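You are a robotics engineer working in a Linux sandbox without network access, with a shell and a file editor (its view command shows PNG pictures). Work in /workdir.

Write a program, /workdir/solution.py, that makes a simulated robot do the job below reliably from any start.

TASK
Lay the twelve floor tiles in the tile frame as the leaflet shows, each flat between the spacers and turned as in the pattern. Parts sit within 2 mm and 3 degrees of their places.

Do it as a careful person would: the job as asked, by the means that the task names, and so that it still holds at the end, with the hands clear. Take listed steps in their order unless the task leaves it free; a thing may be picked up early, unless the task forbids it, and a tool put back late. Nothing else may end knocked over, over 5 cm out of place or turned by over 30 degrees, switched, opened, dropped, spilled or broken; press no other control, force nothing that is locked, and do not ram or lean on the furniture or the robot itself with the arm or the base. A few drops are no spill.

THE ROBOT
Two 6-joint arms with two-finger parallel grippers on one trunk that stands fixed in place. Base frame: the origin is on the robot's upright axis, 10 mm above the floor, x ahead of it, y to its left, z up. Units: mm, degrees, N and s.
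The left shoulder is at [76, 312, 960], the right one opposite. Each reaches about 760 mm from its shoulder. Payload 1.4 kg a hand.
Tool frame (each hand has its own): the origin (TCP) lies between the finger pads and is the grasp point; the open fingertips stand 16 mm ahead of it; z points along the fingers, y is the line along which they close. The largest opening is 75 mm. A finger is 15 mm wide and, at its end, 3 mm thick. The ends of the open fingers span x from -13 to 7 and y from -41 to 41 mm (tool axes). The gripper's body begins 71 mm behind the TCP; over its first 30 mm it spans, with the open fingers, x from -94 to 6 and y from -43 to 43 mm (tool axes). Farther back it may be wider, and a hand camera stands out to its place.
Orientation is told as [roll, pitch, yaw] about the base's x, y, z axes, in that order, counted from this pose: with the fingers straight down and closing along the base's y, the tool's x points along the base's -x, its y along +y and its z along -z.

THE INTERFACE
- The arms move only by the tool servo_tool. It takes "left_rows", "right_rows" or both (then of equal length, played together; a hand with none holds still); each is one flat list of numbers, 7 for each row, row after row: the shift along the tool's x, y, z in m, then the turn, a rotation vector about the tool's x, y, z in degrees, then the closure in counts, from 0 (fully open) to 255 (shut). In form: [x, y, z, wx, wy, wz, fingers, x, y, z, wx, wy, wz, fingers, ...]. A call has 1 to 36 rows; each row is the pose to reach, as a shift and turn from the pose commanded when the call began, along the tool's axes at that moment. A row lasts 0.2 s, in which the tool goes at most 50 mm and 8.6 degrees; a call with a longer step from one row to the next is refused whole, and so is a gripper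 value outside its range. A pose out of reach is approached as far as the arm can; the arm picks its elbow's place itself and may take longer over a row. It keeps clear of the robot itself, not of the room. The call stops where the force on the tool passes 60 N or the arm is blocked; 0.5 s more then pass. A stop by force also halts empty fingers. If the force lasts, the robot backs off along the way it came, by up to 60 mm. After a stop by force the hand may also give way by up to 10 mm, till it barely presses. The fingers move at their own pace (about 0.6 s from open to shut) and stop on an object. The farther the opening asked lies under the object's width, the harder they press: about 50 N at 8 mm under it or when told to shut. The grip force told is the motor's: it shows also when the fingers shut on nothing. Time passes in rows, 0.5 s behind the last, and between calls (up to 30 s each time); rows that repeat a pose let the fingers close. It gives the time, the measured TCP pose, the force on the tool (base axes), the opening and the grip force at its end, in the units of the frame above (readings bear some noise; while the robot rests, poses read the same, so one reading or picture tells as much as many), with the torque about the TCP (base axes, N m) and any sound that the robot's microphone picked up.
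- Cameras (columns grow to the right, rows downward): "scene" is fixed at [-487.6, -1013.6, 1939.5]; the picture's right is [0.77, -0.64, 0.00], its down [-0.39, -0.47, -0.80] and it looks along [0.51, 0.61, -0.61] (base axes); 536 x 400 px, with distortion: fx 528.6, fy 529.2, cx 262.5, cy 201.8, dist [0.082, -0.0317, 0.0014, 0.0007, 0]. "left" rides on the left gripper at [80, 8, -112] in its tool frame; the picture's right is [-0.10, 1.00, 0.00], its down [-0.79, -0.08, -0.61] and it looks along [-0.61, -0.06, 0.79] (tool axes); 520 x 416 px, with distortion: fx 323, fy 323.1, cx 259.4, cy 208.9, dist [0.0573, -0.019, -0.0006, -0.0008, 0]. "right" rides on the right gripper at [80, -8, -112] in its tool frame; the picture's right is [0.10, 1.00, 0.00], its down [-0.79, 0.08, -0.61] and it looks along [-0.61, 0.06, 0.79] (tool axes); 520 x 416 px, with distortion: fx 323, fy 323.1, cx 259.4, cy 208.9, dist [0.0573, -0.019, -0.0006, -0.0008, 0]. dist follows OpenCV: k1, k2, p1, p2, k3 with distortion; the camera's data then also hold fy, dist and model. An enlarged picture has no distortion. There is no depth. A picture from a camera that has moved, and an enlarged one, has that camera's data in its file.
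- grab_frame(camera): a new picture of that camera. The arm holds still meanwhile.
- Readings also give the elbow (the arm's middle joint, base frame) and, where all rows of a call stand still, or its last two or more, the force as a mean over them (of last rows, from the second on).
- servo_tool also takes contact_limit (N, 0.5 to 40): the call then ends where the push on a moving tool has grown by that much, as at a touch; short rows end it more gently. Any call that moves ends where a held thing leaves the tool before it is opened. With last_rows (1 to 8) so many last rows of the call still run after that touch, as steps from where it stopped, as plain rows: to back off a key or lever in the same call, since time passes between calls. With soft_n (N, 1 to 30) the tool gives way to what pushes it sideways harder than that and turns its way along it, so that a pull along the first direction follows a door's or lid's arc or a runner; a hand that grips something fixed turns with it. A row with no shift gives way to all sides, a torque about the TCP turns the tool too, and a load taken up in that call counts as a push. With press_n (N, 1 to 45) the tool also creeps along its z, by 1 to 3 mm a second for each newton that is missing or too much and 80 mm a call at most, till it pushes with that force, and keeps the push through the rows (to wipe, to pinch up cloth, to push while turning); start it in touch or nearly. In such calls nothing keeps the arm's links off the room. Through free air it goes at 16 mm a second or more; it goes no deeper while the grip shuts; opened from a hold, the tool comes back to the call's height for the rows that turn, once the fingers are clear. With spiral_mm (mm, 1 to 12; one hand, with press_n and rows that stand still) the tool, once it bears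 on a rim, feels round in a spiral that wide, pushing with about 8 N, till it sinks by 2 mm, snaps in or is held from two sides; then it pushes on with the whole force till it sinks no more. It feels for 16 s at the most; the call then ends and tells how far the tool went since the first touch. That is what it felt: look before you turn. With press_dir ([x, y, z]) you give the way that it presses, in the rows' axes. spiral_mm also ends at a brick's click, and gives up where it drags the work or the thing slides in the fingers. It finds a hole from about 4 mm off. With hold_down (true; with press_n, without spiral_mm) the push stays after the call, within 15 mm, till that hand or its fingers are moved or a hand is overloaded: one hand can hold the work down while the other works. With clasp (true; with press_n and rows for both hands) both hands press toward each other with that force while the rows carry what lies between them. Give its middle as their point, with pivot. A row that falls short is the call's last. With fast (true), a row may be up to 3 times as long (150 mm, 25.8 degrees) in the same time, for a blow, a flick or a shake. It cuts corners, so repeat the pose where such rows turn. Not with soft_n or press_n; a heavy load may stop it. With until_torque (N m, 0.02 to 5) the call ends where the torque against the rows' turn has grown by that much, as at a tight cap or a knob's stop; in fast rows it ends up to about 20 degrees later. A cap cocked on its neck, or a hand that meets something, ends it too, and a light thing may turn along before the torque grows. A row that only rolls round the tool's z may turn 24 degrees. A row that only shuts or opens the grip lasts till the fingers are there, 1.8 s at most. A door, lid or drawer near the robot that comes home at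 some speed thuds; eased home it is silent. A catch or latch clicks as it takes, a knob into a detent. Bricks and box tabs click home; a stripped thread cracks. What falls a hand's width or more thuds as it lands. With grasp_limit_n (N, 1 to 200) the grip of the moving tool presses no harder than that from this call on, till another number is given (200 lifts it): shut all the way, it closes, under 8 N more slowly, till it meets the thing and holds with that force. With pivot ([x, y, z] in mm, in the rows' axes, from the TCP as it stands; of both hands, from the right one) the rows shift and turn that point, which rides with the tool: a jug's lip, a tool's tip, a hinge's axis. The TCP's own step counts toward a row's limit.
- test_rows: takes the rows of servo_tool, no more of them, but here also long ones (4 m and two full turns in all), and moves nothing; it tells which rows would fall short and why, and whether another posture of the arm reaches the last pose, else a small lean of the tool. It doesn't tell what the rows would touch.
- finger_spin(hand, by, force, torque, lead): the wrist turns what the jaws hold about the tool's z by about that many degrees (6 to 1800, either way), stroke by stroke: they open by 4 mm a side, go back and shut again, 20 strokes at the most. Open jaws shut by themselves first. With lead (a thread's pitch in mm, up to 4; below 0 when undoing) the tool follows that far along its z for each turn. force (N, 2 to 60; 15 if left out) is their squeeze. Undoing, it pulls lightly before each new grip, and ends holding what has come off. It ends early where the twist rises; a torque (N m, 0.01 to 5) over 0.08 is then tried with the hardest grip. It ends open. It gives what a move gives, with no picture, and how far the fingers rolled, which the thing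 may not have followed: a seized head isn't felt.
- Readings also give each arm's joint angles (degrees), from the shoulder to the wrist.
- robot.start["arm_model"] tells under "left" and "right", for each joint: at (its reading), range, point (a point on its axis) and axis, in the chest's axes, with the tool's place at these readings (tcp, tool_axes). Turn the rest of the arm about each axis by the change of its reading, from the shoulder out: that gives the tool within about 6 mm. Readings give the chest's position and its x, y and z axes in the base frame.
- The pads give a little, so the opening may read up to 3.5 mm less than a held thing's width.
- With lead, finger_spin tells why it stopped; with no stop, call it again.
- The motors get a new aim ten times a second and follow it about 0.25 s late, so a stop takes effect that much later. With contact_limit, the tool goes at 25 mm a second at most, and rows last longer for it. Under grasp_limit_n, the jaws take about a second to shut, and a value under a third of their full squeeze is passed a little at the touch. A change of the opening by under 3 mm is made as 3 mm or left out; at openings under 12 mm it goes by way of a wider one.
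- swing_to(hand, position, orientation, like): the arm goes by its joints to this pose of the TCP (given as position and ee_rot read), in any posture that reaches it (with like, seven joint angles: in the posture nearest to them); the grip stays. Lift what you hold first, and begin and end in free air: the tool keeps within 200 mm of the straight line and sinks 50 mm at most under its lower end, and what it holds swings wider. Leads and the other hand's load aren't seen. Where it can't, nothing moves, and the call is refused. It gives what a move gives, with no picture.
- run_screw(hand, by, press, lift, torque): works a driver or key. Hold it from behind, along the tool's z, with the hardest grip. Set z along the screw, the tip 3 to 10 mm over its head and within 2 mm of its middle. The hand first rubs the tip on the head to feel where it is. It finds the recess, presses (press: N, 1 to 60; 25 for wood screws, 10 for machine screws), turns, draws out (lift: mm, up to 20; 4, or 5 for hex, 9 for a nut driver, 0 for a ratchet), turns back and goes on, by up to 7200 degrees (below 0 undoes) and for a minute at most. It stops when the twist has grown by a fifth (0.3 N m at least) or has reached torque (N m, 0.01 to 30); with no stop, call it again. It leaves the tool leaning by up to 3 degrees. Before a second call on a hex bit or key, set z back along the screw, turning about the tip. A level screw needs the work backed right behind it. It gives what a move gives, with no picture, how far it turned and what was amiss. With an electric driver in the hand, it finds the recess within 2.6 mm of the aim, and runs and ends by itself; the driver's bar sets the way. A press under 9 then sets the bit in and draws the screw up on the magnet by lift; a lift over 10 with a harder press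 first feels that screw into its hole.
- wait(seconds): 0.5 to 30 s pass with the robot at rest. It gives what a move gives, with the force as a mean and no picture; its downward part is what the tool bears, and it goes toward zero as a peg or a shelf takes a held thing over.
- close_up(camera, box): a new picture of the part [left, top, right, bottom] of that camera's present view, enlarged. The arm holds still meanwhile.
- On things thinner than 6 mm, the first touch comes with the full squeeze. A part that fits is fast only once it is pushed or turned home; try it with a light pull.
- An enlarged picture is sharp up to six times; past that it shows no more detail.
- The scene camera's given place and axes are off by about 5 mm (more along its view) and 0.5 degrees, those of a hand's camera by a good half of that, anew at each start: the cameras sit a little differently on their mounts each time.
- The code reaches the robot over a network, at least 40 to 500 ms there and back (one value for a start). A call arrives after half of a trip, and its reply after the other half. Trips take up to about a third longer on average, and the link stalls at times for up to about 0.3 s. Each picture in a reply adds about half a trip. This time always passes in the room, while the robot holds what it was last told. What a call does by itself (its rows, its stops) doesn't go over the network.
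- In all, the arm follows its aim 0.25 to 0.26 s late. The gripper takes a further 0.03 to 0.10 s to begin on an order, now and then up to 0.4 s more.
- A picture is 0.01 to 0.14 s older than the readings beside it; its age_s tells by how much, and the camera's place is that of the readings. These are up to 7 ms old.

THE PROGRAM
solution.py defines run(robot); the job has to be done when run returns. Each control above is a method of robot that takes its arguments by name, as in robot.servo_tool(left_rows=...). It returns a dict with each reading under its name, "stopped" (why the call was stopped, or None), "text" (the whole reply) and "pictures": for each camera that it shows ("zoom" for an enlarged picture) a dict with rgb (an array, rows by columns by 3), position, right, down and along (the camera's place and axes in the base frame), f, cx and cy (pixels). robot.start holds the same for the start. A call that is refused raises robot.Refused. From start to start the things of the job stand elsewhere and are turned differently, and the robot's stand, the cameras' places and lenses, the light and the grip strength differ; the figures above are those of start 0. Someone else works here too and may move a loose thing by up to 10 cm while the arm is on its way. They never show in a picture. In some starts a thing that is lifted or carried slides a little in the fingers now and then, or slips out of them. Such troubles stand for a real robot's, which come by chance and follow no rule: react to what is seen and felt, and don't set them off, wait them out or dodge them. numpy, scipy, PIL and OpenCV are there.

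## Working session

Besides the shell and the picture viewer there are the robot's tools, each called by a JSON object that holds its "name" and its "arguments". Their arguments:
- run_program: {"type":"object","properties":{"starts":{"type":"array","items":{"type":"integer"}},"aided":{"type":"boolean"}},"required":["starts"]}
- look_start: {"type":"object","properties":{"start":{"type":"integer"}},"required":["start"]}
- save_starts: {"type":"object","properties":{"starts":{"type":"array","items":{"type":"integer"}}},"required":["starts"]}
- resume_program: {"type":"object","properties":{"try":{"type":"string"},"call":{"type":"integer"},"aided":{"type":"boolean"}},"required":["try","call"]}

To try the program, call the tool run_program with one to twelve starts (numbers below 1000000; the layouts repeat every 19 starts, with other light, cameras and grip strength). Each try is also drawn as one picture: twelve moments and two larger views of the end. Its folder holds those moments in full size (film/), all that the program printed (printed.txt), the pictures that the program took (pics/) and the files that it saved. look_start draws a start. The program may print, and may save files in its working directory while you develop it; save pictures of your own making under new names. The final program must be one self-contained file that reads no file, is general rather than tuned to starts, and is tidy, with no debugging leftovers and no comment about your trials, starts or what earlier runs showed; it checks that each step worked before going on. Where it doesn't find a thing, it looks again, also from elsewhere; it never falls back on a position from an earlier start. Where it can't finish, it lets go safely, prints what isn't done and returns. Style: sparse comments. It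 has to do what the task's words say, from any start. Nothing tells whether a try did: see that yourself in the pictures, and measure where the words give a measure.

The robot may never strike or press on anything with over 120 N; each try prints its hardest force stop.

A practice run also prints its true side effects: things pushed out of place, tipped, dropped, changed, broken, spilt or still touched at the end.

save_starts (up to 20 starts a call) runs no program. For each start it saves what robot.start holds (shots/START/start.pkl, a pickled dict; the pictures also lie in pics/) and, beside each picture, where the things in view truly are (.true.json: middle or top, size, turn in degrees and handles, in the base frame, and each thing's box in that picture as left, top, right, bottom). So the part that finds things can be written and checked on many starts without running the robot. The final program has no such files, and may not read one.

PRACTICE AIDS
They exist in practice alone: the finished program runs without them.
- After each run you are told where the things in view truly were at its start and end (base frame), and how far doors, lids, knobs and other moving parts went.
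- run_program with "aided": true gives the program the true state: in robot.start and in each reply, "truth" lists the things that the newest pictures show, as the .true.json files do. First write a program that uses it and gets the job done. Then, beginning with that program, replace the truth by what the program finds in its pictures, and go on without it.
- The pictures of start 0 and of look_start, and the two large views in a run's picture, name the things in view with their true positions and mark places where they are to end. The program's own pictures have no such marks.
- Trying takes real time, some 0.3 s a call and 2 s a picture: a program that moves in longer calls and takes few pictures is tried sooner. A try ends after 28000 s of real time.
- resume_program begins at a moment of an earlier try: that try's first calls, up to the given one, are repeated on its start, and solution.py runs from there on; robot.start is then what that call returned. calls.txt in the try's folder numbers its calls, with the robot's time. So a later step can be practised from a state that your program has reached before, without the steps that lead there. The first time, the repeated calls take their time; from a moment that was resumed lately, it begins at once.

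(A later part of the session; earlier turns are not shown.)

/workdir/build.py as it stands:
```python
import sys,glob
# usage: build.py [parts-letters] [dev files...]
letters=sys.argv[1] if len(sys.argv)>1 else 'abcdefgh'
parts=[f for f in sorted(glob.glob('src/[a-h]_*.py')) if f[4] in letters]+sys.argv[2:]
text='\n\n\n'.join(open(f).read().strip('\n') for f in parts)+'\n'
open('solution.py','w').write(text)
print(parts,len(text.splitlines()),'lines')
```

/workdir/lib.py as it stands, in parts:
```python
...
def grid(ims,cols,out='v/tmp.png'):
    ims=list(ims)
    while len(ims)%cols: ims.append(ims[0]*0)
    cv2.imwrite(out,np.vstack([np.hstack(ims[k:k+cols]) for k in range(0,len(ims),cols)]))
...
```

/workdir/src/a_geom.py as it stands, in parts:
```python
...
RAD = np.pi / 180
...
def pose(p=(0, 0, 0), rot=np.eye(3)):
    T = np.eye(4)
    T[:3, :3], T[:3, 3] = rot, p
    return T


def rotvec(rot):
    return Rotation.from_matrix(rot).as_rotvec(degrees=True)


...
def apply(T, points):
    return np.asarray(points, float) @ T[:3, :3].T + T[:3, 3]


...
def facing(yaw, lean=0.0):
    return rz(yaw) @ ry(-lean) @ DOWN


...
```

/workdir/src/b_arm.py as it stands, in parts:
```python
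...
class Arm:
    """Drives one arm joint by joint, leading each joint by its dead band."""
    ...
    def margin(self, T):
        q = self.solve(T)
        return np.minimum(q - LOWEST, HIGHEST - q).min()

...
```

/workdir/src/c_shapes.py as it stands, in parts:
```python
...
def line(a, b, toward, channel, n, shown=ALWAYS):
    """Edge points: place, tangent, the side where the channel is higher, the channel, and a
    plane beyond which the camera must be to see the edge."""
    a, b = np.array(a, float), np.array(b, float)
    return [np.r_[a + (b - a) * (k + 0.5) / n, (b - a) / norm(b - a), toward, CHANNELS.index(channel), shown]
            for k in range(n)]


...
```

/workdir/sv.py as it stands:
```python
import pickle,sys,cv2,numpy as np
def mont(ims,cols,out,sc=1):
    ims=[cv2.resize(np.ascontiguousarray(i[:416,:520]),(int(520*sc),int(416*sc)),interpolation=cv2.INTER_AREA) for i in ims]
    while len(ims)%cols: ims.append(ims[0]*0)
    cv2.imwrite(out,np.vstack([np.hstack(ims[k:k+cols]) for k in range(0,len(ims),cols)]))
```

```bash
cd /workdir && grep -n -B8 -A14 "left the tool" runs/013_start0/trace.txt | cut -c1-170 | head -40; grep seated runs/013_start0/trace.txt runs/013_start11/trace.txt | cut -d: -f2 | cut -c1-150; grep fit_camera runs/013_start*/trace.txt
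```

```text
453-[ 930]    -> seated cell11 True ([ 0.23  0.79  1.64  0.98  1.39 -0.37], [-0.02  0.08  0.01  0.01  0.01  0.10], 0.99, 0.97, 92)
454-[ 930]  fill  cell01
455-[ 930]    -> plan (blue<[ 441.84 -117.87  752.21] y3.0 t0.9> 0.98/113, (R, 0, 28), None)
456-[ 930]   pick  blue<[ 441.84 -117.87  752.21] y3.0 t0.9> 0.98/113 (R, 0, 28)
457-[ 935]     -> sight_tiles 4 found, 6 loose
458-[ 937]     -> settle calls=0 0.25
459-[ 939]     -> settle calls=1 0.91
460-[ 942]    -> pick True w=48.0 f=49.8 calls=12
461:[ 943]   REPLY servo_tool stopped in row 6 (right hand): the held thing left the tool; the commanded pose is now the measured one ["right joints allow a turn about th
462:[ 944]  !! right arm stopped: stopped in row 6 (right hand): the held thing left the tool; the commanded pose is now the measured one
463-[ 948]  fill  cell01
464-[ 948]    -> plan (blue<[ 525.93 -198.24  756.55] y96.1 t4.1> 0.86/50, (R, 0, 28), None)
465-[ 948]   pick  blue<[ 525.93 -198.24  756.55] y96.1 t4.1> 0.86/50 (R, 0, 28)
466-[ 951]     -> sight_tiles 3 found, 5 loose
467-[ 955]     -> settle calls=2 0.97
468-[ 962]     -> settle calls=6 0.75
469-[ 964]     -> settle calls=1 0.87
470-[ 967]    -> pick True w=48.0 f=50.1 calls=19
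471-[ 970]    -> sight_cell off [-2.01  0.59 35.56 -0.21  0.35 -0.43] tips -4.5
472-[ 971]    -> settle calls=0 0.73
473-[ 973]     -> sight_cell off [-1.90  1.99 11.92 -0.06  0.13  0.28] tips -4.9
474-[ 976]     -> settle calls=3 0.84
475-[ 977]     -> sight_cell off [ 0.10 -0.73  7.64 -0.48 -0.12 -0.33] tips -5.0
476-[ 979]     -> settle calls=2 0.75
[ 106]    -> seated cell30 True ([-0.57 -0.22 -0.06  0.81  0.08 -0.55], [-0.57 -0.21  0.00  0.01 -0.00 -0.37], 1.00, 1.00, 108)
[ 136]    -> seated cell20 True ([-0.32 -0.62 -0.08  0.20  0.02 -0.07], [-0.26 -0.61  0.00  0.00 -0.00 -0.01], 0.98, 0.98, 124)
[ 175]    -> seated cell10 True ([ 0.55 -0.66  2.49 -0.05 -1.01 -0.03], [-1.05 -0.02  0.02  0.00 -0.00 -0.12], 0.98, 0.98, 111)
[ 211]    -> seated cell00 True ([ 0.17 -0.75 -0.02 -0.03 -0.18  0.06], [ 0.17 -0.72  0.00  0.00 -0.01  0.01], 0.99, 0.99, 112)
[ 239]    -> seated cell31 True ([-0.25 -0.39  0.15  0.45 -0.48 -0.14], [-0.25 -0.27  0.00  0.01 -0.00 -0.08], 1.00, 0.99, 106)
[ 269]    -> seated cell21 False ([ 0.41 -1.42  4.42 -2.62  0.87  0.04], [ 0.85  0.41  0.01 -0.01  0.00 -0.00], 0.95, 0.84, 92)
[ 271]    -> seated cell21 True ([ 1.11 -0.12  1.71 -1.47  1.60  0.36], [ 0.78  0.45  0.00 -0.01  0.01  0.00], 0.97, 0.92, 92)
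[ 930]    -> seated cell11 True ([ 0.23  0.79  1.64  0.98  1.39 -0.37], [-0.02  0.08  0.01  0.01  0.01  0.10], 0.99, 0.97, 92)
[ 989]    -> seated cell01 True ([ 0.27  0.25 -0.36 -0.61  0.26 -0.60], [ 0.01  0.39 -0.01 -0.01  0.01 -0.24], 1.00, 0.99, 88)
[1055]    -> seated cell32 True ([-0.26 -0.71 -0.15  0.32 -0.84  0.01], [-0.23 -0.73 -0.01  0.00 -0.00  0.11], 1.00, 1.00, 86)
[1129]    -> seated cell22 True ([ 0.98 -0.41 -0.62  0.16 -0.02  0.02], [ 0.71 -0.35 -0.00  0.00  0.00 -0.03], 0.99, 0.99, 96)
[1179]    -> seated cell02 True ([-0.50 -0.09 -0.19 -0.10 -0.85 -0.17], [-0.46 -0.24 -0.00  0.00 -0.01  0.28], 1.00, 1.00, 68)
[1181]   -> seated cell30 True ([ 0.91  1.69  1.48 -0.27 -0.24  0.63], [-0.64 -0.91  0.07 -0.03  0.04  0.18], 0.97, 0.92, 112)
[1183]   -> seated cell20 True ([ 1.62  1.68  1.25 -0.10 -0.30  0.32], [ 0.11 -0.28  0.03 -0.02  0.01 -0.01], 0.96, 0.95, 116)
[1185]   -> seated cell10 True ([ 0.04  1.43  1.03  0.61 -0.20 -0.45], [-0.83  0.31  0.02  0.02  0.01 -0.24], 0.97, 0.96, 116)
[1187]   -> seated cell00 True ([-0.34  0.17  1.32  0.55  0.23 -0.37], [ 0.62 -0.67  0.03 -0.00 -0.00 -0.29], 1.00, 1.00, 90)
[1189]   -> seated cell31 True ([ 0.90 -1.57  0.79  0.06 -0.11 -0.66], [-0.49 -0.74  0.02  0.02 -0.00 -0.41], 0.91, 0.91, 116)
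[1191]   -> seated cell21 True ([-0.17  1.34 -0.79  0.01  0.62  0.20], [ 0.72  0.73 -0.01 -0.02  0.03  0.06], 0.99, 0.99, 92)
[1193]   -> seated cell11 True ([ 2.25 -1.12 -1.51 -0.68  0.11  0.06], [ 0.46  0.16  0.01 -0.01  0.01  0.19], 1.00, 1.00, 74)
[1195]   -> seated cell01 True ([ 0.43 -1.00 -0.18 -0.53  0.35 -0.50], [ 0.28 -0.89  0.02 -0.02  0.01 -0.19], 1.00, 0.99, 88)
[1197]   -> seated cell32 True ([ 1.26 -1.79  1.09 -0.24 -0.14  1.17], [-0.76 -0.62  0.03  0.01  0.01  0.52], 0.98, 0.98, 90)
[1199]   -> seated cell22 True ([ 1.08 -0.23 -0.13  0.47 -0.09  0.54], [ 0.96 -0.29  0.01  0.02 -0.00  0.29], 0.98, 0.97, 88)
[1201]   -> seated cell02 True ([-0.25  0.21 -0.60 -0.17 -0.85 -0.30], [-0.38 -0.17 -0.01 -0.00 -0.00  0.21], 1.00, 1.00, 68)
[ 195]    -> seated cell30 True ([ 0.24 -0.58  1.20 -0.61 -0.09  0.68], [-0.53 -0.26  0.02 -0.00  0.02  0.24], 0.98, 0.97, 90)
[ 239]    -> seated cell00 False ([-1.68  2.26  3.70  1.00  0.54 -0.18], [ 0.32 -0.56  0.03 -0.03 -0.00  0.35], 0.89, 0.86, 90)
[ 241]    -> seated cell00 True ([-0.95 -0.35  1.51  0.25 -0.00  0.08], [ 0.49 -0.81  0.03 -0.01 -0.01  0.30], 0.84, 0.82, 90)
[ 278]    -> seated cell10 True ([ 1.99 -0.88  2.84  1.37 -1.13 -0.76], [0.36 0.13 0.02 0.02 0.01 0.11], 0.99, 0.92, 116)
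[ 308]    -> seated cell20 True ([ 1.05 -0.22  1.89  0.62 -0.77 -0.05], [-0.10  0.39  0.02  0.01  0.00  0.43], 0.99, 0.96, 116)
[ 351]    -> seated cell01 True ([-0.54  0.61  0.96 -1.06  1.02 -0.19], [-0.19 -0.09  0.01 -0.02  0.01  0.34], 0.98, 0.94, 88)
[ 409]    -> seated cell11 False ([ 3.05  1.36  2.88 -2.11 -0.37  0.36], [ 1.94  0.23 -0.02 -0.01 -0.01  0.02], 0.89, 0.79, 92)
[ 411]    -> seated cell11 False ([ 2.01 -0.51 -1.77 -2.38  2.16 -0.87], [ 1.84  0.24 -0.00 -0.01  0.00 -0.05], 0.94, 0.86, 92)
[ 414]    -> seated cell11 False ([ 4.63  1.66  5.22 -3.36 -1.28  0.14], [ 1.42  0.47 -0.01 -0.00 -0.00  0.18], 0.67, 0.69, 92)
[ 579]    -> seated cell31 True ([-0.64 -0.13 -1.29  1.37  0.36  0.19], [-0.79 -0.60 -0.01  0.01  0.01 -0.01], 1.00, 0.99, 88)
[ 615]    -> seated cell02 True ([-1.15  0.83  2.01  1.39 -1.01 -0.02], [-0.36  0.31  0.00 -0.00 -0.01 -0.05], 0.97, 0.95, 90)
[ 723]    -> seated cell12 True ([-1.32 -0.59  2.03 -0.12  0.06  0.09], [-0.47  0.46  0.01  0.01 -0.00  0.30], 0.91, 0.94, 88)
[ 756]    -> seated cell22 True ([ 0.03 -0.11 -0.59  0.61  0.33  1.06], [-0.30 -0.45 -0.01  0.01  0.01  0.53], 0.98, 0.97, 88)
[ 799]    -> seated cell32 False ([ 3.74 -3.72  5.28 -0.44 -1.32 -0.19], [-0.40 -0.49  0.02  0.01  0.03 -0.83], 0.88, 0.82, 90)
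[ 801]    -> seated cell32 True ([ 0.42 -0.46  0.46  0.56  0.88 -1.08], [-0.61 -0.47  0.03 -0.00  0.02 -0.75], 0.87, 0.84, 108)
[ 803]   -> seated cell00 False ([-2.85  3.82  6.07  2.09  0.77 -0.22], [ 0.32 -0.75  0.03 -0.02 -0.00  0.38], 0.88, 0.82, 90)
[ 805]   -> seated cell00 True ([-1.57 -0.02  2.33  1.35 -0.74  0.48], [ 0.46 -0.63  0.03 -0.01 -0.01  0.21], 0.87, 0.80, 90)
[ 807]   -> seated cell10 True ([ 0.61 -0.06  0.70  0.52  0.06 -0.07], [ 0.11 -0.46  0.01  0.01  0.02  0.06], 0.92, 0.92, 116)
[ 809]   -> seated cell20 True ([ 1.57  1.48  1.73 -0.29 -0.22  0.92], [-0.17  0.04  0.02 -0.02  0.01  0.42], 0.95, 0.93, 116)
[ 811]   -> seated cell30 False ([ 1.60  2.49  2.90 -0.21  0.10 -0.09], [-1.63 -0.88  0.06 -0.01  0.02 -0.16], 0.77, 0.65, 112)
[ 813]   -> seated cell30 True ([-0.30  1.70  0.92 -0.16 -0.02  0.41], [-0.58 -0.08  0.03 -0.05  0.01  0.44], 0.78, 0.78, 108)
[ 815]   -> seated cell01 True ([-1.20  1.02  1.65 -0.69  0.54 -0.24], [-0.56 -0.04  0.01 -0.02 -0.00  0.07], 0.98, 0.94, 88)
[ 817]   -> seated cell31 True ([ 1.18 -1.43  2.09  0.82 -0.00 -0.99], [-1.02  0.20  0.06  0.03  0.05 -0.07], 0.87, 0.77, 116)
[ 819]   -> seated cell02 False ([-2.17 -1.43  5.56  1.84 -1.20  0.18], [-0.03 -0.22  0.01  0.00 -0.01  0.59], 0.88, 0.73, 68)
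[ 821]   -> seated cell02 False ([-0.95 -2.18  5.34  1.87 -1.67 -0.21], [-1.05  0.33  0.02  0.01  0.00 -0.68], 0.79, 0.65, 86)
[ 824]   -> seated cell02 False ([-2.25  0.42  3.52  2.38 -2.37 -0.26], [-0.52  0.21  0.01  0.00 -0.01 -0.16], 0.87, 0.76, 86)
[ 917]    -> seated cell02 True ([-0.14  0.15  2.66  2.08 -1.00  0.22], [ 0.71 -0.47  0.02 -0.00 -0.01  0.01], 0.98, 0.94, 90)
[ 919]   -> seated cell00 True ([ 0.79 -0.33  0.69 -0.06 -0.33  0.46], [ 0.44 -0.89  0.02 -0.02  0.00  0.31], 0.94, 0.93, 112)
[ 921]   -> seated cell10 True ([ 1.79 -0.51  2.60  1.49 -0.83 -0.85], [0.20 0.22 0.02 0.02 0.00 0.14], 0.99, 0.93, 116)
[ 923]   -> seated cell20 True ([ 1.22 -0.23  1.96  0.61 -0.79  0.04], [0.02 0.35 0.02 0.01 0.00 0.46], 0.99, 0.98, 116)
[ 925]   -> seated cell30 False ([ 1.24 -0.62  3.01 -0.50 -0.90  0.62], [-0.65  0.04  0.02  0.00  0.02  0.14], 0.98, 0.97, 90)
[ 927]   -> seated cell30 True ([-0.17  0.22  1.13  0.60 -0.15 -0.13], [-0.86 -0.08  0.02 -0.00  0.01  0.00], 0.96, 0.95, 112)
[ 929]   -> seated cell01 True ([-0.42  0.60  1.14 -0.34 -0.65  0.31], [-0.85 -0.08  0.02 -0.02 -0.00  0.08], 0.99, 0.99, 116)
[ 931]   -> seated cell31 True ([-0.77  0.89 -0.10  1.01  0.57  0.27], [-0.79  0.86  0.01  0.02  0.00  0.09], 1.00, 1.00, 88)
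[ 933]   -> seated cell02 True ([-0.11 -0.15  2.39  2.41 -1.04  0.18], [ 0.62 -0.69  0.01  0.01 -0.01 -0.18], 0.97, 0.94, 90)
[ 935]   -> seated cell12 True ([-1.23  1.39  2.27 -0.10  1.09  0.01], [-0.41  0.79  0.01 -0.01 -0.00  0.06], 0.99, 0.96, 88)
[ 937]   -> seated cell22 True ([-0.56 -0.32  0.51 -0.68  0.99 -0.01], [-0.35 -0.46  0.00 -0.01  0.01  0.21], 0.99, 0.99, 88)
[ 939]   -> seated cell32 True ([-0.30 -0.07 -0.22  1.33  0.28 -0.44], [-0.39 -0.04  0.00  0.01  0.00 -0.78], 0.97, 0.96, 68)
runs/013_start0/trace.txt:[  11]   -> fit_camera [ 2.50 -2.58 -0.81] 0.93
runs/013_start0/trace.txt:[  21]   -> fit_camera [-1.28 -0.64  1.21] 0.95
runs/013_start11/trace.txt:[  12]   -> fit_camera [ 1.58 -0.54  1.31] 0.88
runs/013_start11/trace.txt:[  22]   -> fit_camera [-0.13 -0.16  3.64] 0.84
runs/013_start3/trace.txt:[  11]   -> fit_camera [ 2.87 -1.35 -0.29] 0.92
runs/013_start3/trace.txt:[  21]   -> fit_camera [-2.64 -1.03  1.35] 0.91
runs/013_start6/trace.txt:[  12]   -> fit_camera [ 0.53 -0.76  0.78] 0.79
runs/013_start6/trace.txt:[  19]   -> fit_camera [ 0.56 -0.76  0.75] 0.76
runs/013_start6/trace.txt:[  27]   -> fit_camera [ 0.67 -0.71  0.40] 0.85
runs/013_start6/trace.txt:[  37]   -> fit_camera [-0.88  0.10  0.24] 0.76
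runs/013_start6/trace.txt:[  44]   -> fit_camera [-1.08  0.04  0.84] 0.62
runs/013_start6/trace.txt:[  52]   -> fit_camera [-0.98  0.13  0.40] 0.96
```

```bash
cd /workdir && cat > tr.sh <<'E'
#!/bin/bash
# compact trace: tr.sh RUN from to
awk -v a=${2:-0} -v b=${3:-99999} '{n=substr($0,2,4)+0} n>=a&&n<=b' runs/$1/trace.txt | grep -v "settle\|catch_frame\|^.......... *pick  \|fill \|learn\|REPLY" | awk '/sight_cell/{n++; if(n>1) next} !/sight_cell|sink/{n=0} {print}' | grep -v sink | tr -s ' ' | cut -c1-140
E
chmod +x tr.sh; ./tr.sh 013_start0 271 930 | grep -v " pick [a-z]*<" | awk 'NR<16 || NR%12==0' | head -40; echo; ./tr.sh 013_start0 985 1140 | grep -v " pick [a-z]*<" | head -30; echo; awk '{n=substr($0,2,4)+0} n>=325&&n<=386' runs/013_start6/trace.txt | grep -B1 -A1 "sink" | grep -v '^--' | tr -s ' ' | head -24
```

```text
[ 271] -> seated cell21 True ([ 1.11 -0.12 1.71 -1.47 1.60 0.36], [ 0.78 0.45 0.00 -0.01 0.01 0.00], 0.97, 0.92, 92)
[ 271] -> plan (yellow<[ 521.42 -284.72 762.01] y-0.9 t1.8> 0.95/97, (R, 1, 0), <[312.00 2.00 744.58] y0.0 t0.0>)
[ 276] -> sight_tiles 2 found, 6 loose
[ 276] -> pick False w=74.8 f=0.1 calls=5
[ 279] -> sight_tiles 5 found, 6 loose
[ 283] -> sight_tiles 0 found, 6 loose
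[ 285] -> sight_tiles 0 found, 6 loose
[ 287] -> sight_tiles 0 found, 6 loose
[ 289] -> sight_tiles 0 found, 6 loose
[ 293] -> sight_tiles 5 found, 6 loose
[ 295] -> sight_tiles 3 found, 6 loose
[ 297] -> sight_tiles 2 found, 7 loose
[ 297] -> plan (yellow<[ 521.60 -286.07 762.46] y-1.1 t2.1> 0.95/97, (R, 1, 0), <[312.00 2.00 744.58] y0.0 t0.0>)
[ 300] -> sight_tiles 2 found, 6 loose
[ 300] -> pick False w=74.8 f=0.0 calls=3
[ 321] -> plan (yellow<[ 521.72 -286.53 763.06] y-1.3 t1.4> 0.93/95, (R, 1, 0), <[312.00 2.00 744.58] y0.0 t0.0>)
[ 348] -> sight_tiles 2 found, 6 loose
[ 372] -> pick False w=74.8 f=0.1 calls=3
[ 404] -> sight_tiles 1 found, 5 loose
[ 432] -> sight_tiles 3 found, 6 loose
[ 458] -> sight_tiles 2 found, 7 loose
[ 482] -> plan (yellow<[ 521.50 -285.90 763.07] y-1.2 t1.6> 0.93/94, (R, 1, 0), <[312.00 2.00 744.58] y0.0 t0.0>)
[ 509] -> sight_tiles 2 found, 6 loose
[ 539] -> sight_tiles 2 found, 5 loose
[ 567] -> sight_tiles 5 found, 5 loose
[ 594] -> sight_tiles 5 found, 5 loose
[ 625] -> sight_tiles 0 found, 5 loose
[ 657] -> sight_tiles 2 found, 5 loose
[ 681] -> pick False w=74.8 f=0.0 calls=3
[ 708] -> sight_tiles 5 found, 6 loose
[ 736] -> sight_tiles 0 found, 6 loose
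[ 767] -> sight_tiles 6 found, 6 loose
[ 791] -> plan (yellow<[ 521.60 -285.98 762.58] y-1.1 t1.9> 0.93/95, (R, 1, 0), <[312.00 2.00 744.58] y0.0 t0.0>)
[ 822] -> sight_tiles 0 found, 6 loose
[ 848] -> sight_tiles 1 found, 6 loose
[ 923] -> insert True calls=22

[ 989] -> seated cell01 True ([ 0.27 0.25 -0.36 -0.61 0.26 -0.60], [ 0.01 0.39 -0.01 -0.01 0.01 -0.24], 1.00, 0.99, 88)
[ 989] -> plan (red<[ 456.35 -286.46 755.86] y78.5 t1.0> 1.00/59, (R, 0, 0), <[ 336.00 -100.00 744.66] y105.0 t0.0>)
[ 992] -> sight_tiles 2 found, 4 loose
[ 999] -> pick True w=48.2 f=50.3 calls=10
[ 999] set_down R <[ 336.00 -100.00 744.66] y105.0 t0.0>
[1007] find_spot 
[1012] -> plan (red<[ 336.07 -102.12 743.32] y104.8 t0.5> 0.00/0, (L, 1, 0), None)
[1015] -> sight_tiles 1 found, 4 loose
[1030] -> pick True w=48.2 f=49.8 calls=18
[1033] -> sight_cell off [ -2.96 -10.10 25.68 -1.52 0.59 0.86] tips -5.9
[1049] -> insert True calls=12
[1055] -> seated cell32 True ([-0.26 -0.71 -0.15 0.32 -0.84 0.01], [-0.23 -0.73 -0.01 0.00 -0.00 0.11], 1.00, 1.00, 86)
[1055] -> plan (blue<[ 441.04 -201.31 754.01] y-91.6 t1.5> 0.90/116, (R, 0, 0), <[312.00 2.00 744.40] y0.0 t0.0>)
[1061] -> sight_tiles 1 found, 3 loose
[1072] -> pick True w=48.0 f=50.2 calls=17
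[1072] set_down R <[312.00 2.00 744.40] y0.0 t0.0>
[1081] find_spot 
[1086] -> plan (blue<[310.52 1.48 742.73] y-0.1 t0.3> 0.00/0, (L, 0, 0), None)
[1088] -> sight_tiles 1 found, 3 loose
[1099] -> pick True w=48.2 f=50.4 calls=13
[1102] -> sight_cell off [-5.37 2.63 30.07 0.58 0.63 -0.08] tips -6.3
[1123] -> insert True calls=18
[1129] -> seated cell22 True ([ 0.98 -0.41 -0.62 0.16 -0.02 0.02], [ 0.71 -0.35 -0.00 0.00 0.00 -0.03], 0.99, 0.99, 96)
[1129] -> plan None
[1129] -> plan (red<[ 522.38 -115.20 753.78] y-91.5 t0.4> 0.92/119, (R, 1, 16), None)
[1134] -> sight_tiles 1 found, 2 loose

[ 329] -> sight_cell off [-1.70 0.59 8.99 0.24 0.31 0.05] tips -5.8
[ 330] sink 9.0 [-1.05 -0.36 -3.05]
[ 331] sink 5.9 [ 0.00 -0.19 0.10]
[ 332] sink 6.0 [ 0.09 0.20 -0.10]
[ 333] -> sight_cell off [-1.09 0.32 6.59 0.13 0.12 0.09] tips -5.8
[ 351] -> sight_cell off [-1.83 0.71 8.69 -0.20 0.54 -0.01] tips -5.8
[ 352] sink 8.7 [-0.70 0.60 -3.14]
[ 353] sink 5.5 [0.10 0.39 0.10]
[ 354] sink 5.6 [-0.00 -0.10 -0.10]
[ 355] -> sight_cell off [-1.20 0.47 6.36 -0.25 0.38 -0.11] tips -5.8
[ 366] -> sight_cell off [-1.29 0.14 9.70 -0.18 0.45 0.00] tips -5.8
[ 367] sink 9.7 [-1.55 0.62 -4.78]
[ 368] sink 4.9 [-0.10 -0.00 -0.10]
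[ 369] sink 4.8 [-0.09 -0.00 0.00]
[ 370] -> sight_cell off [ 0.15 -0.41 5.53 -0.36 0.07 -0.03] tips -5.8
[ 382] -> sight_cell off [-2.99 0.75 10.86 -0.08 0.83 -0.02] tips -5.8
[ 383] sink 10.9 [-1.55 0.52 -5.09]
[ 384] sink 5.7 [ 0.00 -0.10 -0.00]
[ 385] sink 5.7 [ 0.01 -0.21 -0.01]
[ 386] -> sight_cell off [-1.74 0.25 6.35 -0.26 0.35 -0.01] tips -5.8
```

```bash
cd /workdir && cat > solution.py <<'E'
import numpy as np
def run(robot):
    for box in ((0,0,520,416),(300,20,460,148),(300,20,460,100),(20.5,30.5,100.5,94.5),(-20,-10,140,118)):
        try:
            p=robot.close_up(camera="right",box=list(box))["pictures"]["zoom"]
            print(box,p["rgb"].shape,{k:np.round(v,5).tolist() for k,v in p.items() if k in("f","cx","cy","along","right")})
        except robot.Refused as e: print(box,e)
E
```

```text
(no output)
```

{"name": "run_program", "arguments": {"starts": [11]}}

```text
start 11: the program ran to its end; ended at 1 s after 5 calls; force stops 0; side effects: none; picture: runs/014_start11/film.png
truly, at the start (base frame, mm): tile frame middle [461.0, 85.0, 748.0], turned -90.0 degrees; red corner tile middle [469.0, -186.0, 758.0], turned -3.0 degrees; blue border tile middle [449.0, 396.0, 758.0], turned -98.0 degrees; blue border tile middle [468.0, -268.0, 758.0], turned -179.0 degrees; red corner tile middle [460.0, 478.0, 758.0], turned -9.0 degrees; blue border tile middle [438.0, 315.0, 758.0], turned -97.0 degrees; yellow centre tile middle [470.0, -368.0, 758.0], turned 159.0 degrees; yellow centre tile middle [530.0, 385.0, 758.0], turned -8.0 degrees; blue border tile middle [393.0, -168.0, 758.0], turned 43.0 degrees; red corner tile middle [385.0, -349.0, 758.0], turned -92.0 degrees; blue border tile middle [541.0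, 467.0, 758.0], turned 173.0 degrees; blue border tile middle [386.0, -267.0, 758.0], turned -3.0 degrees; red corner tile middle [519.0, 304.0, 758.0], turned -8.0 degrees; second tile board middle [427.0, -268.0, 744.0], turned -91.0 degrees; first tile board middle [489.0, 391.0, 744.0], turned -98.0 degrees; tile leaflet middle [719.0, -99.0, 870.0], turned -97.0 degrees
truly, at the end (base frame, mm): tile frame middle [461.0, 85.0, 748.0], turned -90.0 degrees; red corner tile middle [469.0, -186.0, 758.0], turned -3.0 degrees; blue border tile middle [449.0, 396.0, 758.0], turned -98.0 degrees; blue border tile middle [468.0, -268.0, 758.0], turned -179.0 degrees; red corner tile middle [460.0, 478.0, 758.0], turned -9.0 degrees; blue border tile middle [438.0, 315.0, 758.0], turned -97.0 degrees; yellow centre tile middle [470.0, -368.0, 758.0], turned 159.0 degrees; yellow centre tile middle [530.0, 385.0, 758.0], turned -8.0 degrees; blue border tile middle [393.0, -168.0, 758.0], turned 43.0 degrees; red corner tile middle [385.0, -349.0, 758.0], turned -92.0 degrees; blue border tile middle [541.0, 467.0, 758.0], turned 173.0 degrees; blue border tile middle [386.0, -267.0, 758.0], turned -3.0 degrees; red corner tile middle [519.0, 304.0, 758.0], turned -8.0 degrees; second tile board middle [427.0, -268.0, 744.0], turned -91.0 degrees; first tile board middle [489.0, 391.0, 744.0], turned -98.0 degrees; tile leaflet middle [719.0, -99.0, 870.0], turned -97.0 degrees
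(0, 0, 520, 416) (417, 520, 3) {'right': [-0.0995, 0.9949, 0.0133], 'along': [0.6117, 0.0717, -0.7879], 'f': 330.5, 'cx': 258.9, 'cy': 209.2}
(300, 20, 460, 148) (417, 520, 3) {'right': [-0.0994, 0.9949, 0.0134], 'along': [0.6117, 0.0717, -0.7878], 'f': 1070.2, 'cx': -132.4, 'cy': 614.6}
(300, 20, 460, 100) (417, 520, 3) {'right': [-0.0994, 0.9949, 0.0134], 'along': [0.6117, 0.0717, -0.7878], 'f': 1073.9, 'cx': -132.9, 'cy': 681.0}
(20.5, 30.5, 100.5, 94.5) (417, 520, 3) {'right': [-0.0994, 0.9949, 0.0134], 'along': [0.6117, 0.0717, -0.7878], 'f': 2146.4, 'cx': 1544.3, 'cy': 1154.3}
(-20, -10, 140, 118) -20 is not a number from 0 to 520
```

```bash
cd /workdir && for s in 3 6; do grep -m1 -B4 "as far as" runs/013_start$s/trace.txt | tr -s ' ' | cut -c1-520; done; python3 - <<'E'
from lib import *
import pickle
for s in (3,6):
    L=pickle.load(open(f'runs/013_start{s}/log.pkl','rb')); e=L['views'][-1]
    print(e['n'],e['arm'],e['q'],e['tool'][:3,3],(e['tool']@e['camera'])[:3,3])
E
```

```text
[2247] -> sight_cell off [-4.45 -1.79 10.27 0.18 0.39 -0.25] tips -9.5
[2247] -> insert False calls=28
[2249] !! the tile does not go into its cell
[2249] set_down R <[258.00 -94.00 762.85] y150.0 t0.0>
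[2251] REPLY servo_tool None ["right hand out of reach, approached as far as the arm can: row 4 (row 4: the arm would meet the robot's body; short by 18.0 mm and 1.0 degrees)", "right joints allow a turn about the tool's z of: [30.0, -120.0]"]
[ 763] fill cell00
[ 763] find_spot 
[ 769] -> plan (red<[299.17 8.87 752.02] y60.2 t1.5> 0.00/0, (R, 3, 38), None)
[ 769] pick red<[299.17 8.87 752.02] y60.2 t1.5> 0.00/0 (R, 3, 38)
[ 774] REPLY servo_tool None ["right hand out of reach, approached as far as the arm can: row 2 (row 2: the arm would meet the robot's body; short by 4.0 mm and 1.0 degrees)", "right joints allow a turn about the tool's z of: [20.0, 0.0]"]
2247 right [ 33.97  64.48  53.06  20.72  -8.90 -10.82] [594.23  19.02 794.47] [469.98 -22.59 829.24]
769 left [-52.37  21.49  90.24  63.09   0.41   3.45] [267.18  36.91 925.31] [ 224.82  104.25 1037.54]
```

```bash
cd /workdir && cat > dev/selfc.py <<'E'
import pickle
def run(robot):
    rng=np.random.default_rng(0); out=[]
    arm=Arm(robot,'right')
    for i in range(700):
        while True:
            p=np.array([rng.uniform(190,420),rng.uniform(-560,200),rng.choice([750,750,800,900])])
            b=np.arctan2(p[1]+300,p[0]-60)/RAD
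            T=pose(p,facing(b+rng.uniform(-110,110),rng.uniform(0,40)))
            if arm.margin(T)>0: break
        step=inv(arm.reading)@T
        try: r=robot.test_rows(right_rows=[float(v) for v in (*(step[:3,3]/1000),*rotvec(step[:3,:3]),0)])['text']
        except robot.Refused as e: r='REFUSED '+str(e)
        out.append((T,r))
    pickle.dump(out,open('selfc.pkl','wb'))
E
python3 build.py abcd dev/selfc.py
```

```text
['src/a_geom.py', 'src/b_arm.py', 'src/c_shapes.py', 'src/d_vision.py', 'dev/selfc.py'] 666 lines
```

{"name": "run_program", "arguments": {"starts": [6]}}

```text
start 6: the program ran to its end; ended at 241 s after 701 calls; force stops 0; side effects: none; picture: runs/015_start6/film.png
truly, at the start (base frame, mm): tile frame middle [559.0, 44.0, 751.0], turned 91.0 degrees; red corner tile middle [579.0, -300.0, 760.0], turned 156.0 degrees; blue border tile middle [534.0, 342.0, 760.0], turned 161.0 degrees; blue border tile middle [545.0, -378.0, 760.0], turned 167.0 degrees; red corner tile middle [521.0, 425.0, 760.0], turned 25.0 degrees; blue border tile middle [511.0, 243.0, 760.0], turned -94.0 degrees; yellow centre tile middle [523.0, -457.0, 760.0], turned -17.0 degrees; yellow centre tile middle [600.0, 318.0, 760.0], turned -5.0 degrees; blue border tile middle [488.0, -277.0, 760.0], turned 77.0 degrees; red corner tile middle [444.0, -435.0, 760.0], turned -106.0 degrees; blue border tile middle [607.0, 399.0, 760.0], turned 176.0 degrees; blue border tile middle [466.0, -356.0, 760.0], turned -17.0 degrees; red corner tile middle [593.0, 236.0, 760.0], turned -5.0 degrees; second tile board middle [505.0, -367.0, 746.0], turned -105.0 degrees; first tile board middle [559.0, 321.0, 746.0], turned -95.0 degrees
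truly, at the end (base frame, mm): tile frame middle [559.0, 44.0, 751.0], turned 91.0 degrees; red corner tile middle [579.0, -300.0, 760.0], turned 156.0 degrees; blue border tile middle [534.0, 342.0, 760.0], turned 161.0 degrees; blue border tile middle [545.0, -378.0, 760.0], turned 167.0 degrees; red corner tile middle [521.0, 425.0, 760.0], turned 25.0 degrees; blue border tile middle [511.0, 243.0, 760.0], turned -94.0 degrees; yellow centre tile middle [523.0, -457.0, 760.0], turned -17.0 degrees; yellow centre tile middle [600.0, 318.0, 760.0], turned -5.0 degrees; blue border tile middle [488.0, -277.0, 760.0], turned 77.0 degrees; red corner tile middle [444.0, -435.0, 760.0], turned -106.0 degrees; blue border tile middle [607.0, 399.0, 760.0], turned 176.0 degrees; blue border tile middle [466.0, -356.0, 760.0], turned -17.0 degrees; red corner tile middle [593.0, 236.0, 760.0], turned -5.0 degrees; second tile board middle [505.0, -367.0, 746.0], turned -105.0 degrees; first tile board middle [559.0, 321.0, 746.0], turned -95.0 degrees
```

```bash
cd /workdir && python3 - <<'E'
from lib import *
import re,collections
D=pickle.load(open('runs/015_start6/selfc.pkl','rb'))
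print(collections.Counter(re.sub(r'[-\d.]+','#',r)[:150] for T,r in D).most_common(6))
bad=np.array(['meet' in r for T,r in D])
ims=[]
for name,pt in (('cam',(80,0,-112)),('wrist',(-44,0,-166)),('tcp',(0,0,0))):
    P=np.array([apply(T,pt) for T,r in D]); im=np.full((450,500,3),255,np.uint8)
    for x in range(0,500,50): cv2.line(im,(0,449-x),(500,449-x),(220,220,220)); cv2.putText(im,str(x),(0,447-x),0,.35,(0,0,0))
    for y in range(-600,400,100): u=int(150-y/2); cv2.line(im,(u,0),(u,450),(220,220,220)); cv2.putText(im,str(y),(u,12),0,.35,(0,0,0))
    for p,b in zip(P,bad): cv2.circle(im,(int(150-p[1]/2),int(449-p[0])),3,(0,0,255) if b else (0,160,0) if p[2]<900 else (255,150,0),-1)
    ims.append(im)
grid(ims,3)
for (T,r),b in zip(D,bad):
    c=apply(T,(80,0,-112))
    if b and c[0]>185: print(T[:3,3],c,apply(T,(-44,0,-166)))
E
```

```text
[('every row is in reach', 591), ("right hand would fall short: row # (row #: the arm would meet the robot's body; short by # mm and # degrees; no clear posture reaches the last pose fr", 106), ("right hand would fall short: row # (row #: the arm would meet the robot's body; short by # mm and # degrees; another posture of the arm reaches the la", 3)]
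[ 228.42 -259.38  750.00] [ 256.30 -372.71  822.95] [ 233.85 -281.46  920.22]
[ 211.33 -120.14  750.00] [ 263.82 -220.07  828.77] [ 217.89 -132.62  921.15]
[209.97 -21.60 750.00] [ 283.46 -125.38  802.66] [239.19 -62.86 914.12]
[227.39  87.56 750.00] [306.48  15.12 836.26] [229.17  85.93 921.72]
[ 229.12 -121.33  800.00] [ 216.83 -246.42  856.08] [ 224.61 -167.22  965.43]
[ 281.62 -336.50  750.00] [ 191.53 -261.07  821.68] [ 262.77 -320.72  919.96]
[ 289.42 -170.77  750.00] [189.50 -93.28 804.36] [ 251.21 -141.14  914.79]
[ 239.80 -289.51  750.00] [ 186.10 -204.74  844.20] [ 245.53 -298.55  921.40]
[229.83  87.13 750.00] [305.51  46.72 857.63] [198.79 103.70 918.09]
[190.04 -79.59 800.00] [ 186.20 -177.84  896.31] [190.60 -65.26 971.13]
[195.63 -59.73 750.00] [ 304.41 -129.58  797.23] [243.98 -90.78 911.83]
[256.90 174.83 750.00] [350.45 136.01 843.19] [248.60 178.27 921.50]
[ 201.38 -357.54  800.00] [ 264.71 -260.02  873.65] [ 213.21 -339.33  970.35]
[211.81 177.72 750.00] [273.77  78.70 822.80] [223.99 158.25 920.19]
[ 199.38 -417.00  800.00] [ 266.11 -337.66  890.53] [ 196.46 -420.47  971.67]
[234.02 -30.10 800.00] [ 273.87 -100.12  911.59] [212.68   7.42 966.22]
[ 208.73 -211.48  800.00] [185.76 -99.41 876.54] [ 205.22 -194.39  970.84]
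[ 281.16 -274.75  750.00] [ 185.35 -291.01  847.47] [ 297.29 -272.01  920.95]
[206.96 179.68 750.00] [205.09  75.86 840.34] [207.03 183.90 921.68]
[191.62  19.74 800.00] [318.06  -4.72 848.55] [246.41   9.14 962.41]
[229.56  81.16 750.00] [205.89 -42.57 805.43] [220.74  35.05 915.19]
[299.37 116.75 750.00] [186.47 117.96 828.71] [285.19 116.90 921.15]
[203.24 -35.28 750.00] [ 214.26 -131.81  847.49] [201.38 -18.97 920.95]
[ 200.27 -335.11  800.00] [ 227.08 -215.38  862.36] [ 208.51 -298.34  967.55]
[230.10  10.46 750.00] [302.68 -92.22 805.96] [256.80 -27.31 915.38]
[216.98  33.40 750.00] [214.19 -74.26 835.70] [216.89  30.09 921.70]
[237.87 -66.07 750.00] [ 310.27 -169.47  804.85] [ 265.23 -105.15  914.97]
[194.42 -13.51 750.00] [283.35 -83.57 828.27] [206.08 -22.70 921.09]
[ 247.14 -421.91  750.00] [ 187.78 -323.02  825.10] [ 237.06 -405.12  920.61]
[233.08  35.87 750.00] [344.10   6.60 825.90] [250.87  31.18 920.74]
[ 256.63 -110.31  750.00] [ 305.40 -185.02  854.80] [240.37 -85.40 919.14]
[201.14   5.16 800.00] [282.39 -66.79 884.65] [204.87   1.85 971.66]
[ 213.66 -189.25  750.00] [ 296.40 -252.29  840.13] [ 210.58 -186.90  921.69]
```

View /workdir/v/tmp.png

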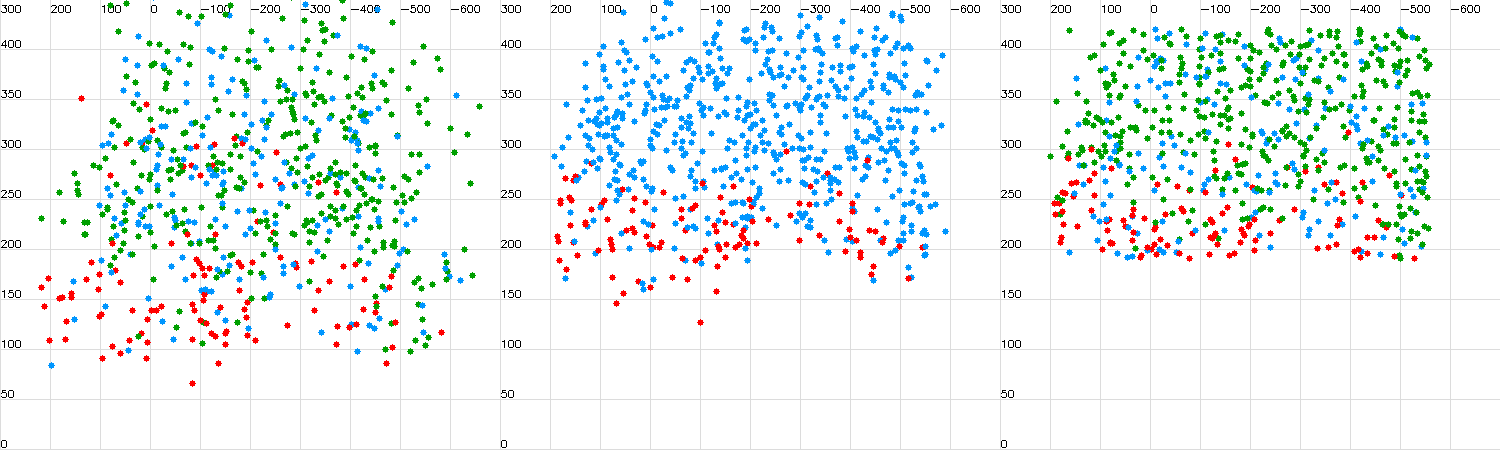

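```bash
cd /workdir && python3 - <<'E'
from lib import *
D=pickle.load(open('runs/015_start6/selfc.pkl','rb'))
bad=np.array(['meet' in r for T,r in D])
for W in (50,70,90):
  for H in (870,900,930,2000):
    pts=[(100,0,-112)]+[(x,y,-85) for x in (-94,6) for y in (-W,W)]
    c=np.array([np.where(apply(T,pts)[:,2]<H,apply(T,pts)[:,0],999).min() for T,r in D])
    o=np.argsort(-c[bad])[:3]; th=c[bad].max()
    print(W,H,np.sort(c[bad])[-4:],'false',(c[~bad]<np.sort(c[bad])[-2]).sum())
pts=[(100,0,-112)]+[(x,y,-85) for x in (-94,6) for y in (-70,70)]
for (T,r),b in zip(D,bad):
    if b and (T[2,3]>850 or apply(T,pts)[:,0].min()>190): print(T[:3,3],apply(T,pts)[apply(T,pts)[:,0].argmin()])
E
```

```text
50 870 [999.00 999.00 999.00 999.00] false 320
50 900 [178.19 179.90 190.38 233.45] false 73
50 930 [175.77 175.98 177.42 178.19] false 61
50 2000 [175.77 175.98 177.42 178.19] false 120
70 870 [999.00 999.00 999.00 999.00] false 320
70 900 [175.98 177.12 177.42 229.65] false 63
70 930 [168.92 170.91 175.98 177.42] false 66
70 2000 [168.92 170.91 175.98 177.42] false 130
90 870 [999.00 999.00 999.00 999.00] false 320
90 900 [168.92 175.98 177.42 225.85] false 75
90 930 [167.62 168.92 175.98 177.42] false 79
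90 2000 [167.62 168.92 175.98 177.42] false 148
```

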